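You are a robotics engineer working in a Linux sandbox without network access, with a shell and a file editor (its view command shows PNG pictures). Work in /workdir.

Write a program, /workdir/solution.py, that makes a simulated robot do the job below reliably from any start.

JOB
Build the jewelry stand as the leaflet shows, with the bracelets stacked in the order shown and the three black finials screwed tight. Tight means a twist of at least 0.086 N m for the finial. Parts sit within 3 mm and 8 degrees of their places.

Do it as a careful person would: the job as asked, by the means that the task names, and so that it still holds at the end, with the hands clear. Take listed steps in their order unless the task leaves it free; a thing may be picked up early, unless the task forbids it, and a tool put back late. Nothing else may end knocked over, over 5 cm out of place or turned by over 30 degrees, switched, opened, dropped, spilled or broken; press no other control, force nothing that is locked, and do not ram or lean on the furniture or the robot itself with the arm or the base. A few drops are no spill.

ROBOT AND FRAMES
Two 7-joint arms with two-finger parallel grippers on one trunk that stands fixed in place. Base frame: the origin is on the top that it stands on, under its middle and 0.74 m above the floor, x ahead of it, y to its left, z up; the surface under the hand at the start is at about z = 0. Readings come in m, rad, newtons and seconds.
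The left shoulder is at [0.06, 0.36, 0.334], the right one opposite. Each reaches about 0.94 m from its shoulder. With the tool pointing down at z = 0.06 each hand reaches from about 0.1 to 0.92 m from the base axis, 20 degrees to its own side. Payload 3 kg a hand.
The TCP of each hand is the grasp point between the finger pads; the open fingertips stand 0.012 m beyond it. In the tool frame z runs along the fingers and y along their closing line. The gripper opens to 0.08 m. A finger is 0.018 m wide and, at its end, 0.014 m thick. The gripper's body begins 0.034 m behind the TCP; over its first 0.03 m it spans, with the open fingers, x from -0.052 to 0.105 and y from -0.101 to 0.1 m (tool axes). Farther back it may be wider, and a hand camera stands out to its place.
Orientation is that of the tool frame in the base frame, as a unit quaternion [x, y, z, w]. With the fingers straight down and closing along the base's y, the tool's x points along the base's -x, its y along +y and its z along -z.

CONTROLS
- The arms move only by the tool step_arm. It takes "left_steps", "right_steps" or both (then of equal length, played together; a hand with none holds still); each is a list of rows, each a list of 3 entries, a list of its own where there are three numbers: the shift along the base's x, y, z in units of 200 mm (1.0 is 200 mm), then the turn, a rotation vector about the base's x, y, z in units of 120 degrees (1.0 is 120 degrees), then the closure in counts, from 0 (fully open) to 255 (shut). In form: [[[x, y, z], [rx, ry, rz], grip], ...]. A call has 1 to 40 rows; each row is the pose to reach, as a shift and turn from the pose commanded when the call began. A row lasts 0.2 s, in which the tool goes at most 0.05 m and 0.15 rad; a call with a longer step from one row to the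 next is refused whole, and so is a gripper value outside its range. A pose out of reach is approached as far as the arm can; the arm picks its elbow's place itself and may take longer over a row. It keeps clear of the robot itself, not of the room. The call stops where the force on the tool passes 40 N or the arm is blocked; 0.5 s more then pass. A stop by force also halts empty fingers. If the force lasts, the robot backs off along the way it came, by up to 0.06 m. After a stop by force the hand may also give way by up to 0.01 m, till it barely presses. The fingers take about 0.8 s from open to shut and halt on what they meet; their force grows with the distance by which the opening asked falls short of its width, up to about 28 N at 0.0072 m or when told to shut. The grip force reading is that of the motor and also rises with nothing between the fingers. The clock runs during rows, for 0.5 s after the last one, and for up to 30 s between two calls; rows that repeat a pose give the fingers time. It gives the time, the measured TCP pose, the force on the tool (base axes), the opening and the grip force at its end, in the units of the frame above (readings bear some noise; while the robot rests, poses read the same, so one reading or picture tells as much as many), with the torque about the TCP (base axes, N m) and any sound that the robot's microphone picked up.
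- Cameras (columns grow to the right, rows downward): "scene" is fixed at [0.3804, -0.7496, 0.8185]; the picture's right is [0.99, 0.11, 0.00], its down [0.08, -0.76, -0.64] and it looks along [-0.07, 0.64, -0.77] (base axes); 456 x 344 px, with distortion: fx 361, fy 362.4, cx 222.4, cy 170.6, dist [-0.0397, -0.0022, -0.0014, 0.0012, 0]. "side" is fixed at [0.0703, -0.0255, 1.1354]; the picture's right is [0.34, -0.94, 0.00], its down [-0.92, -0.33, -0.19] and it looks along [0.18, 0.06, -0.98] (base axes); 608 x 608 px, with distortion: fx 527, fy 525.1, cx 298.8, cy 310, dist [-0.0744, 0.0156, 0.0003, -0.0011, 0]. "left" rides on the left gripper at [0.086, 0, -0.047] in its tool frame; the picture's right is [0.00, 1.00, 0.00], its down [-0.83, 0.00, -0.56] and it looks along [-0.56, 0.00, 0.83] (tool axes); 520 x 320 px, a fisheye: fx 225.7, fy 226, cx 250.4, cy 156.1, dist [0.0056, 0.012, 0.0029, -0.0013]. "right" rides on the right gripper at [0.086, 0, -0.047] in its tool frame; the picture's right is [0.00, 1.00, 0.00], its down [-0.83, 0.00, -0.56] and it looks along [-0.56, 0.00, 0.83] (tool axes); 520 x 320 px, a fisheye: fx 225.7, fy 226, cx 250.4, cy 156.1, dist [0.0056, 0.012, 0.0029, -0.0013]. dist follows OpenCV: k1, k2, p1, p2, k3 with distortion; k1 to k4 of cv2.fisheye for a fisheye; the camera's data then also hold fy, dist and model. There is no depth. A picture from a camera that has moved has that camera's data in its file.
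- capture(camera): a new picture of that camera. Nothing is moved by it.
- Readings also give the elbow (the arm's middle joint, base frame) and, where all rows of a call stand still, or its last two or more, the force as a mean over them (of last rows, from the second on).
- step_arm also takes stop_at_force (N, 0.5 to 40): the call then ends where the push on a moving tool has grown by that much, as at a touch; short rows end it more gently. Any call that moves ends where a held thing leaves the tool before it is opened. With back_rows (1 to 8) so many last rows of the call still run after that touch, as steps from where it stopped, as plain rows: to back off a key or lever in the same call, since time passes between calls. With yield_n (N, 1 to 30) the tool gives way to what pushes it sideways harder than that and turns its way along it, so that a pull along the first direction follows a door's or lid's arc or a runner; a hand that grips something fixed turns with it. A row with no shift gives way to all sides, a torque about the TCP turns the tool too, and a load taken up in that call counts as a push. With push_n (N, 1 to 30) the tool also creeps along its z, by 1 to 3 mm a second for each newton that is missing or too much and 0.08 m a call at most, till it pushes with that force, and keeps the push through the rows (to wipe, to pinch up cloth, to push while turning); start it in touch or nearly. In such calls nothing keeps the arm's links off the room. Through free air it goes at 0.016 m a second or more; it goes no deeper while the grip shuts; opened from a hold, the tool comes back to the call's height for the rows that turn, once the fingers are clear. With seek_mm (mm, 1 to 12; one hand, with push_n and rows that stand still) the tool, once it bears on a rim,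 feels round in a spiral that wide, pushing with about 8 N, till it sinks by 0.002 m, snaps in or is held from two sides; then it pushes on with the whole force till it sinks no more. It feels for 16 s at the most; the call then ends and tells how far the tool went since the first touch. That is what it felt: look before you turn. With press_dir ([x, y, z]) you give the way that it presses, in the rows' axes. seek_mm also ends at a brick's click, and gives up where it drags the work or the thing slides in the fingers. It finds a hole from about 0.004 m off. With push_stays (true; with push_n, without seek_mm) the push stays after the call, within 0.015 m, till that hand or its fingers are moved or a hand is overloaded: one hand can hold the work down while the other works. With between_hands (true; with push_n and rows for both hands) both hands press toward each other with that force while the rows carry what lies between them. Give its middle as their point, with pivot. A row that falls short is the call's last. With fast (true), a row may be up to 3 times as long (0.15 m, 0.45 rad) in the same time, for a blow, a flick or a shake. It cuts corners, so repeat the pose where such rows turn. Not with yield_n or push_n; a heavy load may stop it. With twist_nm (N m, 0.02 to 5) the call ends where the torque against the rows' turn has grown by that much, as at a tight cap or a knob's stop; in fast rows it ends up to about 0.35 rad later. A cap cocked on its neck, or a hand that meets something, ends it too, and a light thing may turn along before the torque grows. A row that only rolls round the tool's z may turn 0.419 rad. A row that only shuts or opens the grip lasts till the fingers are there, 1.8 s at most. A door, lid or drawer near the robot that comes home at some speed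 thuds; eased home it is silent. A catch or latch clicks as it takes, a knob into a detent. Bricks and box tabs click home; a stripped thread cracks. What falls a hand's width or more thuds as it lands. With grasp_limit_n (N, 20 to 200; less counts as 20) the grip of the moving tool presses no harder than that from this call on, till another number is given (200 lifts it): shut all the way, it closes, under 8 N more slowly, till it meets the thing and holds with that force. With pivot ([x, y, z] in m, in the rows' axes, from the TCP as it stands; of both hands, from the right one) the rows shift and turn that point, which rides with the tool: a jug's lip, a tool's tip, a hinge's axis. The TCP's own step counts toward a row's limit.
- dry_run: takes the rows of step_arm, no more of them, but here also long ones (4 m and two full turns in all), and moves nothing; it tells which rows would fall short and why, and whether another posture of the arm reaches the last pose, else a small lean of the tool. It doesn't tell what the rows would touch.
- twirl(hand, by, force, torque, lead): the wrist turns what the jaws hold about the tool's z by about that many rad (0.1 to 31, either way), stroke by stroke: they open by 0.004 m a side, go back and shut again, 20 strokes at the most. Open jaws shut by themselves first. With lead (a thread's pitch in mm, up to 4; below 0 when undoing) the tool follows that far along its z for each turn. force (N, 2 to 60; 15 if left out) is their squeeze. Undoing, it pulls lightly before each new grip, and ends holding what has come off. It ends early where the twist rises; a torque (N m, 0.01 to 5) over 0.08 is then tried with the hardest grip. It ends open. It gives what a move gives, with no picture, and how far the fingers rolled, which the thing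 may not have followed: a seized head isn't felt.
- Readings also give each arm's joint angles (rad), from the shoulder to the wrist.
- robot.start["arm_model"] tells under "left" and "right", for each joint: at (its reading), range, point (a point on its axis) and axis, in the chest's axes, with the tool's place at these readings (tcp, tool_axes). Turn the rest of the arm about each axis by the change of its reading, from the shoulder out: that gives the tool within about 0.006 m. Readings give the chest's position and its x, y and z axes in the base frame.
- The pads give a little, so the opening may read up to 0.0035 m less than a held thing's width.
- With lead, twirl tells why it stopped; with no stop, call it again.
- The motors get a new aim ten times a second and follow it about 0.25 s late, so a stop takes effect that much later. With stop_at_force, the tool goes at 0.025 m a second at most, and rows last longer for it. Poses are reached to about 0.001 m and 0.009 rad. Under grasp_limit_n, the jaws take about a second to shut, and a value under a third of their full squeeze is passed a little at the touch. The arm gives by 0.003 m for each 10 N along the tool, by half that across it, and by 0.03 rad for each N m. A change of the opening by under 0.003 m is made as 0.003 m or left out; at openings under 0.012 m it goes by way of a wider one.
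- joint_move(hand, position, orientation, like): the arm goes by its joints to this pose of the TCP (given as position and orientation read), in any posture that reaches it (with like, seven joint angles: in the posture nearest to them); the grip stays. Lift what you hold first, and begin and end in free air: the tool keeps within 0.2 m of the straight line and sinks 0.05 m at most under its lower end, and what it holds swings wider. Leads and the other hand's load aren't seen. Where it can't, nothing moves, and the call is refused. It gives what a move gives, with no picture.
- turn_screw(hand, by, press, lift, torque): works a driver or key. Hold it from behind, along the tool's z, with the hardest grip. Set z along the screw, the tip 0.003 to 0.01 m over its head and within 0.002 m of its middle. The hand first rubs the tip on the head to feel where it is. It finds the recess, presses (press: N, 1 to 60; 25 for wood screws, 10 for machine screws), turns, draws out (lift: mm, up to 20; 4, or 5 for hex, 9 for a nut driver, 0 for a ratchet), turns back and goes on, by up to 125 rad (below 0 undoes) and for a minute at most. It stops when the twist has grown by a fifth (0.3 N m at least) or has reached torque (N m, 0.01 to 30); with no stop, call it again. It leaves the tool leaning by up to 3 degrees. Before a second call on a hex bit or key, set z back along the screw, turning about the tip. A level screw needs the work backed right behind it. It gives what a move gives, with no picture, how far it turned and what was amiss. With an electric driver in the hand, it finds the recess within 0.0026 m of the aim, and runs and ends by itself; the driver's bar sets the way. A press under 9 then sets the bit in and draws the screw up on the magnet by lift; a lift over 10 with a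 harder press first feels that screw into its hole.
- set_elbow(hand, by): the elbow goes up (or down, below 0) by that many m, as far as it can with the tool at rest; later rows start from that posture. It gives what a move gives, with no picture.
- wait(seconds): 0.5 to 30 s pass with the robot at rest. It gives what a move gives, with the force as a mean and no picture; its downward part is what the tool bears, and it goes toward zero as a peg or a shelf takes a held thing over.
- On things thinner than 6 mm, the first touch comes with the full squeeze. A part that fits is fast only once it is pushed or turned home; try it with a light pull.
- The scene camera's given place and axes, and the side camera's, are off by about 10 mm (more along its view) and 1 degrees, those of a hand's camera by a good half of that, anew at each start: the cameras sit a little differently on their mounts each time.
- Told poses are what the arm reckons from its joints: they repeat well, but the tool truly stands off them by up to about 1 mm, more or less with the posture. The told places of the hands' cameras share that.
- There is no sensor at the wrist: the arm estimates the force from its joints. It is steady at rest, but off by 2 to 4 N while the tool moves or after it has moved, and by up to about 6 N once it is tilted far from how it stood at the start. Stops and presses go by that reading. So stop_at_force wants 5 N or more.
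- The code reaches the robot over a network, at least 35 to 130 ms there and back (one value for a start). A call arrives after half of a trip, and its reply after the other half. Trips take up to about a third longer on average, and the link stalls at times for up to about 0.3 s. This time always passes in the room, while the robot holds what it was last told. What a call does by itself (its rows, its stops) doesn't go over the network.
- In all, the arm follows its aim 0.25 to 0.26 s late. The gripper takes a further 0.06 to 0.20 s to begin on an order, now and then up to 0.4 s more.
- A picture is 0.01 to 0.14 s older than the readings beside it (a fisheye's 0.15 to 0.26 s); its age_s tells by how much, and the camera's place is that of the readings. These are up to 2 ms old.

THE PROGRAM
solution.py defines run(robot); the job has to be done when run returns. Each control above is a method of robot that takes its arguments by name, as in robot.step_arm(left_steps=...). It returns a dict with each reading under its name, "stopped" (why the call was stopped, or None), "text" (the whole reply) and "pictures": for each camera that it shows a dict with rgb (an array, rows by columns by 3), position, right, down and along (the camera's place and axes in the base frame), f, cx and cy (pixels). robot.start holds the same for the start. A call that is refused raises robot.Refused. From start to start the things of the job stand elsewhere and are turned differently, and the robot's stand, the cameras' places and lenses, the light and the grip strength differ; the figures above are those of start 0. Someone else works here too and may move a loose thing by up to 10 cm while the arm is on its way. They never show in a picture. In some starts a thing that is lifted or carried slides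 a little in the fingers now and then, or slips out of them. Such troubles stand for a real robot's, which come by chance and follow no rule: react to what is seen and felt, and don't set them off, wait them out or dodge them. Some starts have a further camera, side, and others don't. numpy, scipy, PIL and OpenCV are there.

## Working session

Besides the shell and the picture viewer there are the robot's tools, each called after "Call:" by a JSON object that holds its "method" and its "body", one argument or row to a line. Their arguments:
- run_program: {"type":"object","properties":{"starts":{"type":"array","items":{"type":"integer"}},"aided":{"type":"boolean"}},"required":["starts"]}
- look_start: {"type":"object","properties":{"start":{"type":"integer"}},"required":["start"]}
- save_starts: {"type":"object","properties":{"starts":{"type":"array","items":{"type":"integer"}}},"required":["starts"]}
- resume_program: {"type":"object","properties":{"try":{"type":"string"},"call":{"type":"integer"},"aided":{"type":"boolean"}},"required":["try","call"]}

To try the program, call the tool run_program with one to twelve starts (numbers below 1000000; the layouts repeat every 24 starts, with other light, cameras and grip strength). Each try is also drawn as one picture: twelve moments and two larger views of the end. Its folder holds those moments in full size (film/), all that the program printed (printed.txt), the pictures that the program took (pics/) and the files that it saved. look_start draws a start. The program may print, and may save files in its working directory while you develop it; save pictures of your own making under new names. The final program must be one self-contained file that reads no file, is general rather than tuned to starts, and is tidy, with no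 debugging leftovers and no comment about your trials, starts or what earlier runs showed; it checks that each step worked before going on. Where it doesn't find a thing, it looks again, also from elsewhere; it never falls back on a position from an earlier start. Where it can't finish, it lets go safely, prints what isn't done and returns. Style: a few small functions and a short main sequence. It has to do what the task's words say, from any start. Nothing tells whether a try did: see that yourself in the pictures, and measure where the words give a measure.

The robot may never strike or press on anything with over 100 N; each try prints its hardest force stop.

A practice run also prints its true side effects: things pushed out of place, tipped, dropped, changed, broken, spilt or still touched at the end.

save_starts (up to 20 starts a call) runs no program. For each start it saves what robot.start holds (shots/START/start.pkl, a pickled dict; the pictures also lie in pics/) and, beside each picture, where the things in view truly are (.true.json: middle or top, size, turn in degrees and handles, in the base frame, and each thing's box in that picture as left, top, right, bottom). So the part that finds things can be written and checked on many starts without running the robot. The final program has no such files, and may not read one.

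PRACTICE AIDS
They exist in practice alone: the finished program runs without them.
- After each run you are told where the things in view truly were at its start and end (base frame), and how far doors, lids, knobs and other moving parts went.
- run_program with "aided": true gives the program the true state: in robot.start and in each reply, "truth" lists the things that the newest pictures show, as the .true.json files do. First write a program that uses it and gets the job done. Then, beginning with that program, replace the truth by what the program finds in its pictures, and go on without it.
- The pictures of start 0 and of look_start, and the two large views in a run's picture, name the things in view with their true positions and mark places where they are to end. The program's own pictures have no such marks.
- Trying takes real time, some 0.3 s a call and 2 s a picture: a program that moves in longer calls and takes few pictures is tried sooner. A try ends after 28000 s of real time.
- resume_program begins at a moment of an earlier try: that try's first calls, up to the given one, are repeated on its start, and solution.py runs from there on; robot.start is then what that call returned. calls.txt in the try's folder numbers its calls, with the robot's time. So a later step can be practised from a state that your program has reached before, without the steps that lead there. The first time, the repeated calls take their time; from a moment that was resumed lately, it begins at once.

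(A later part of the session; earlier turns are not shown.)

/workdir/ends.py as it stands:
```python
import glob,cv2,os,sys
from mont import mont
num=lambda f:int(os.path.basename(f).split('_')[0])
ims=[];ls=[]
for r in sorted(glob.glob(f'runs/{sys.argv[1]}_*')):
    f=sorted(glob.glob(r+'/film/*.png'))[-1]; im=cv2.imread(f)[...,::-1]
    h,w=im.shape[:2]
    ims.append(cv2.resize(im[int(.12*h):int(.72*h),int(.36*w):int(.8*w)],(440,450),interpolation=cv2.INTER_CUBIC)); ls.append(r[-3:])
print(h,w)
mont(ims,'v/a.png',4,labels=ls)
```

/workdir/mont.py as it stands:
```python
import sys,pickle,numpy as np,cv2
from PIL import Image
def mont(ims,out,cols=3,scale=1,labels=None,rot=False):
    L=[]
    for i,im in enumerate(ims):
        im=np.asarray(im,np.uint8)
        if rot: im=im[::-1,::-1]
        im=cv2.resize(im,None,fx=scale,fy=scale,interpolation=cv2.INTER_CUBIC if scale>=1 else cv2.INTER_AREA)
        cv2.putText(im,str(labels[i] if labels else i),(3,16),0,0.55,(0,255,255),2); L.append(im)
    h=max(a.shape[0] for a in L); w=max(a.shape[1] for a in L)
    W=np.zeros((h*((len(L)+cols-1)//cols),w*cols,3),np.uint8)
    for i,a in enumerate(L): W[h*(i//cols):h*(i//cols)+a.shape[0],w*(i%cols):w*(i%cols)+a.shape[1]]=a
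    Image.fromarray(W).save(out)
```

```bash
cd /workdir; cmp solution.py runs/054_start171/solution.py && echo "solution.py is the tested file"; grep -c "DEV\|open(" solution.py; grep -h "Not done" runs/054_*/printed.txt; python3 ends.py 054
```

```text
solution.py is the tested file
0
400 640
```

View /workdir/v/a.png

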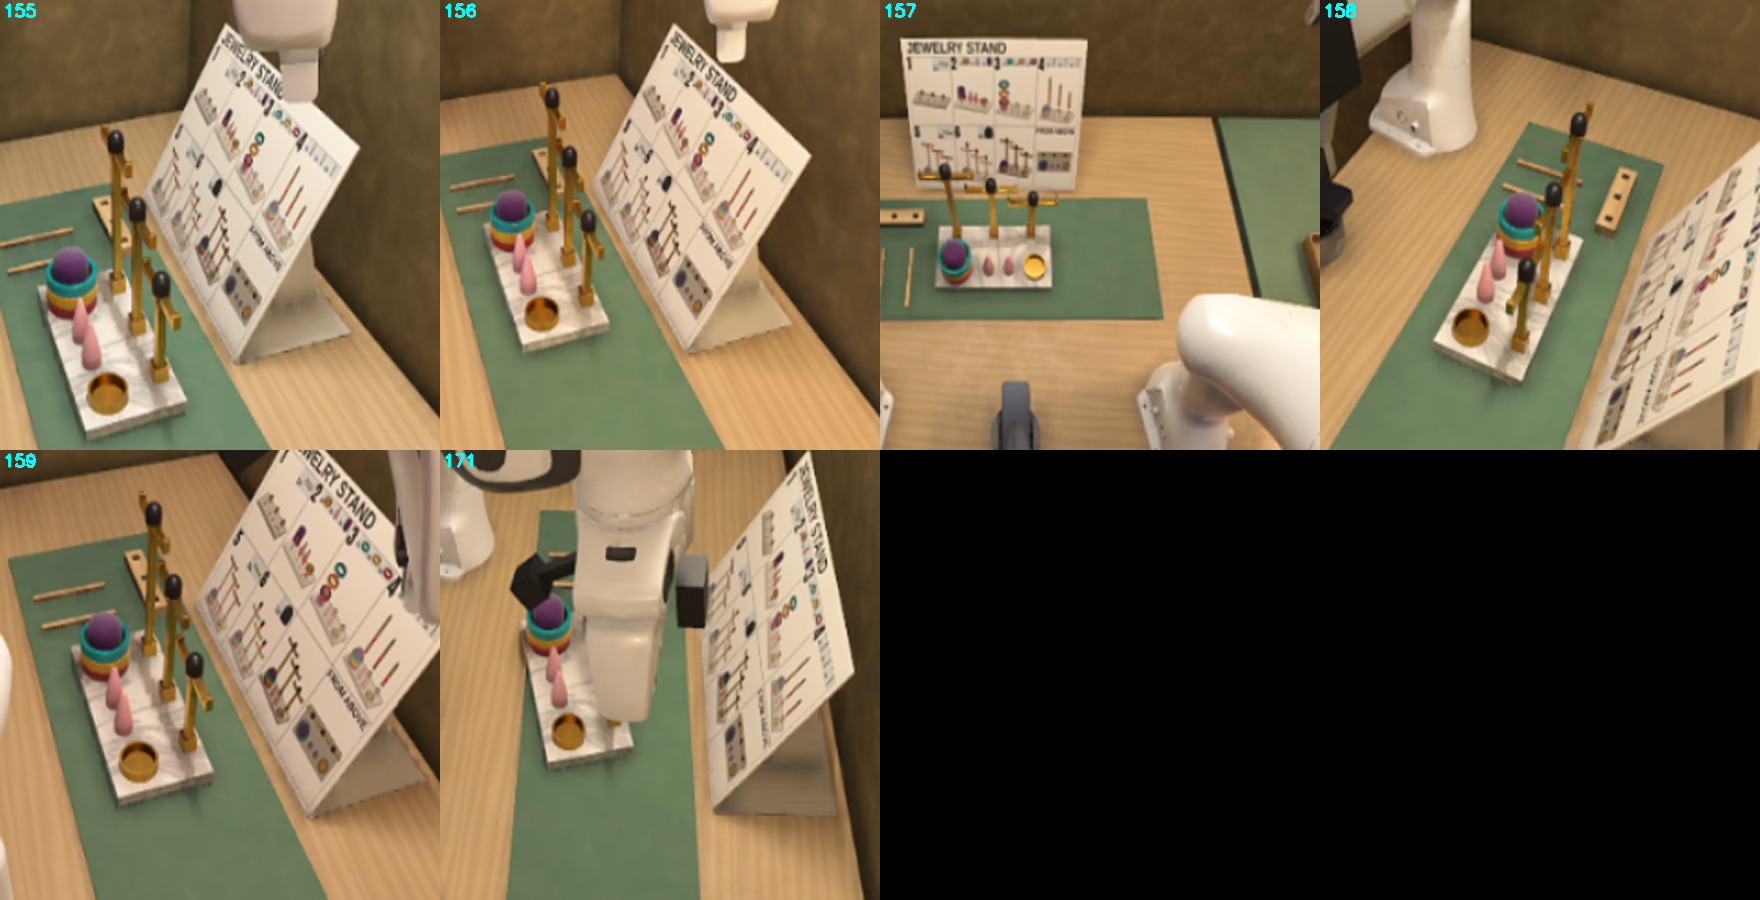

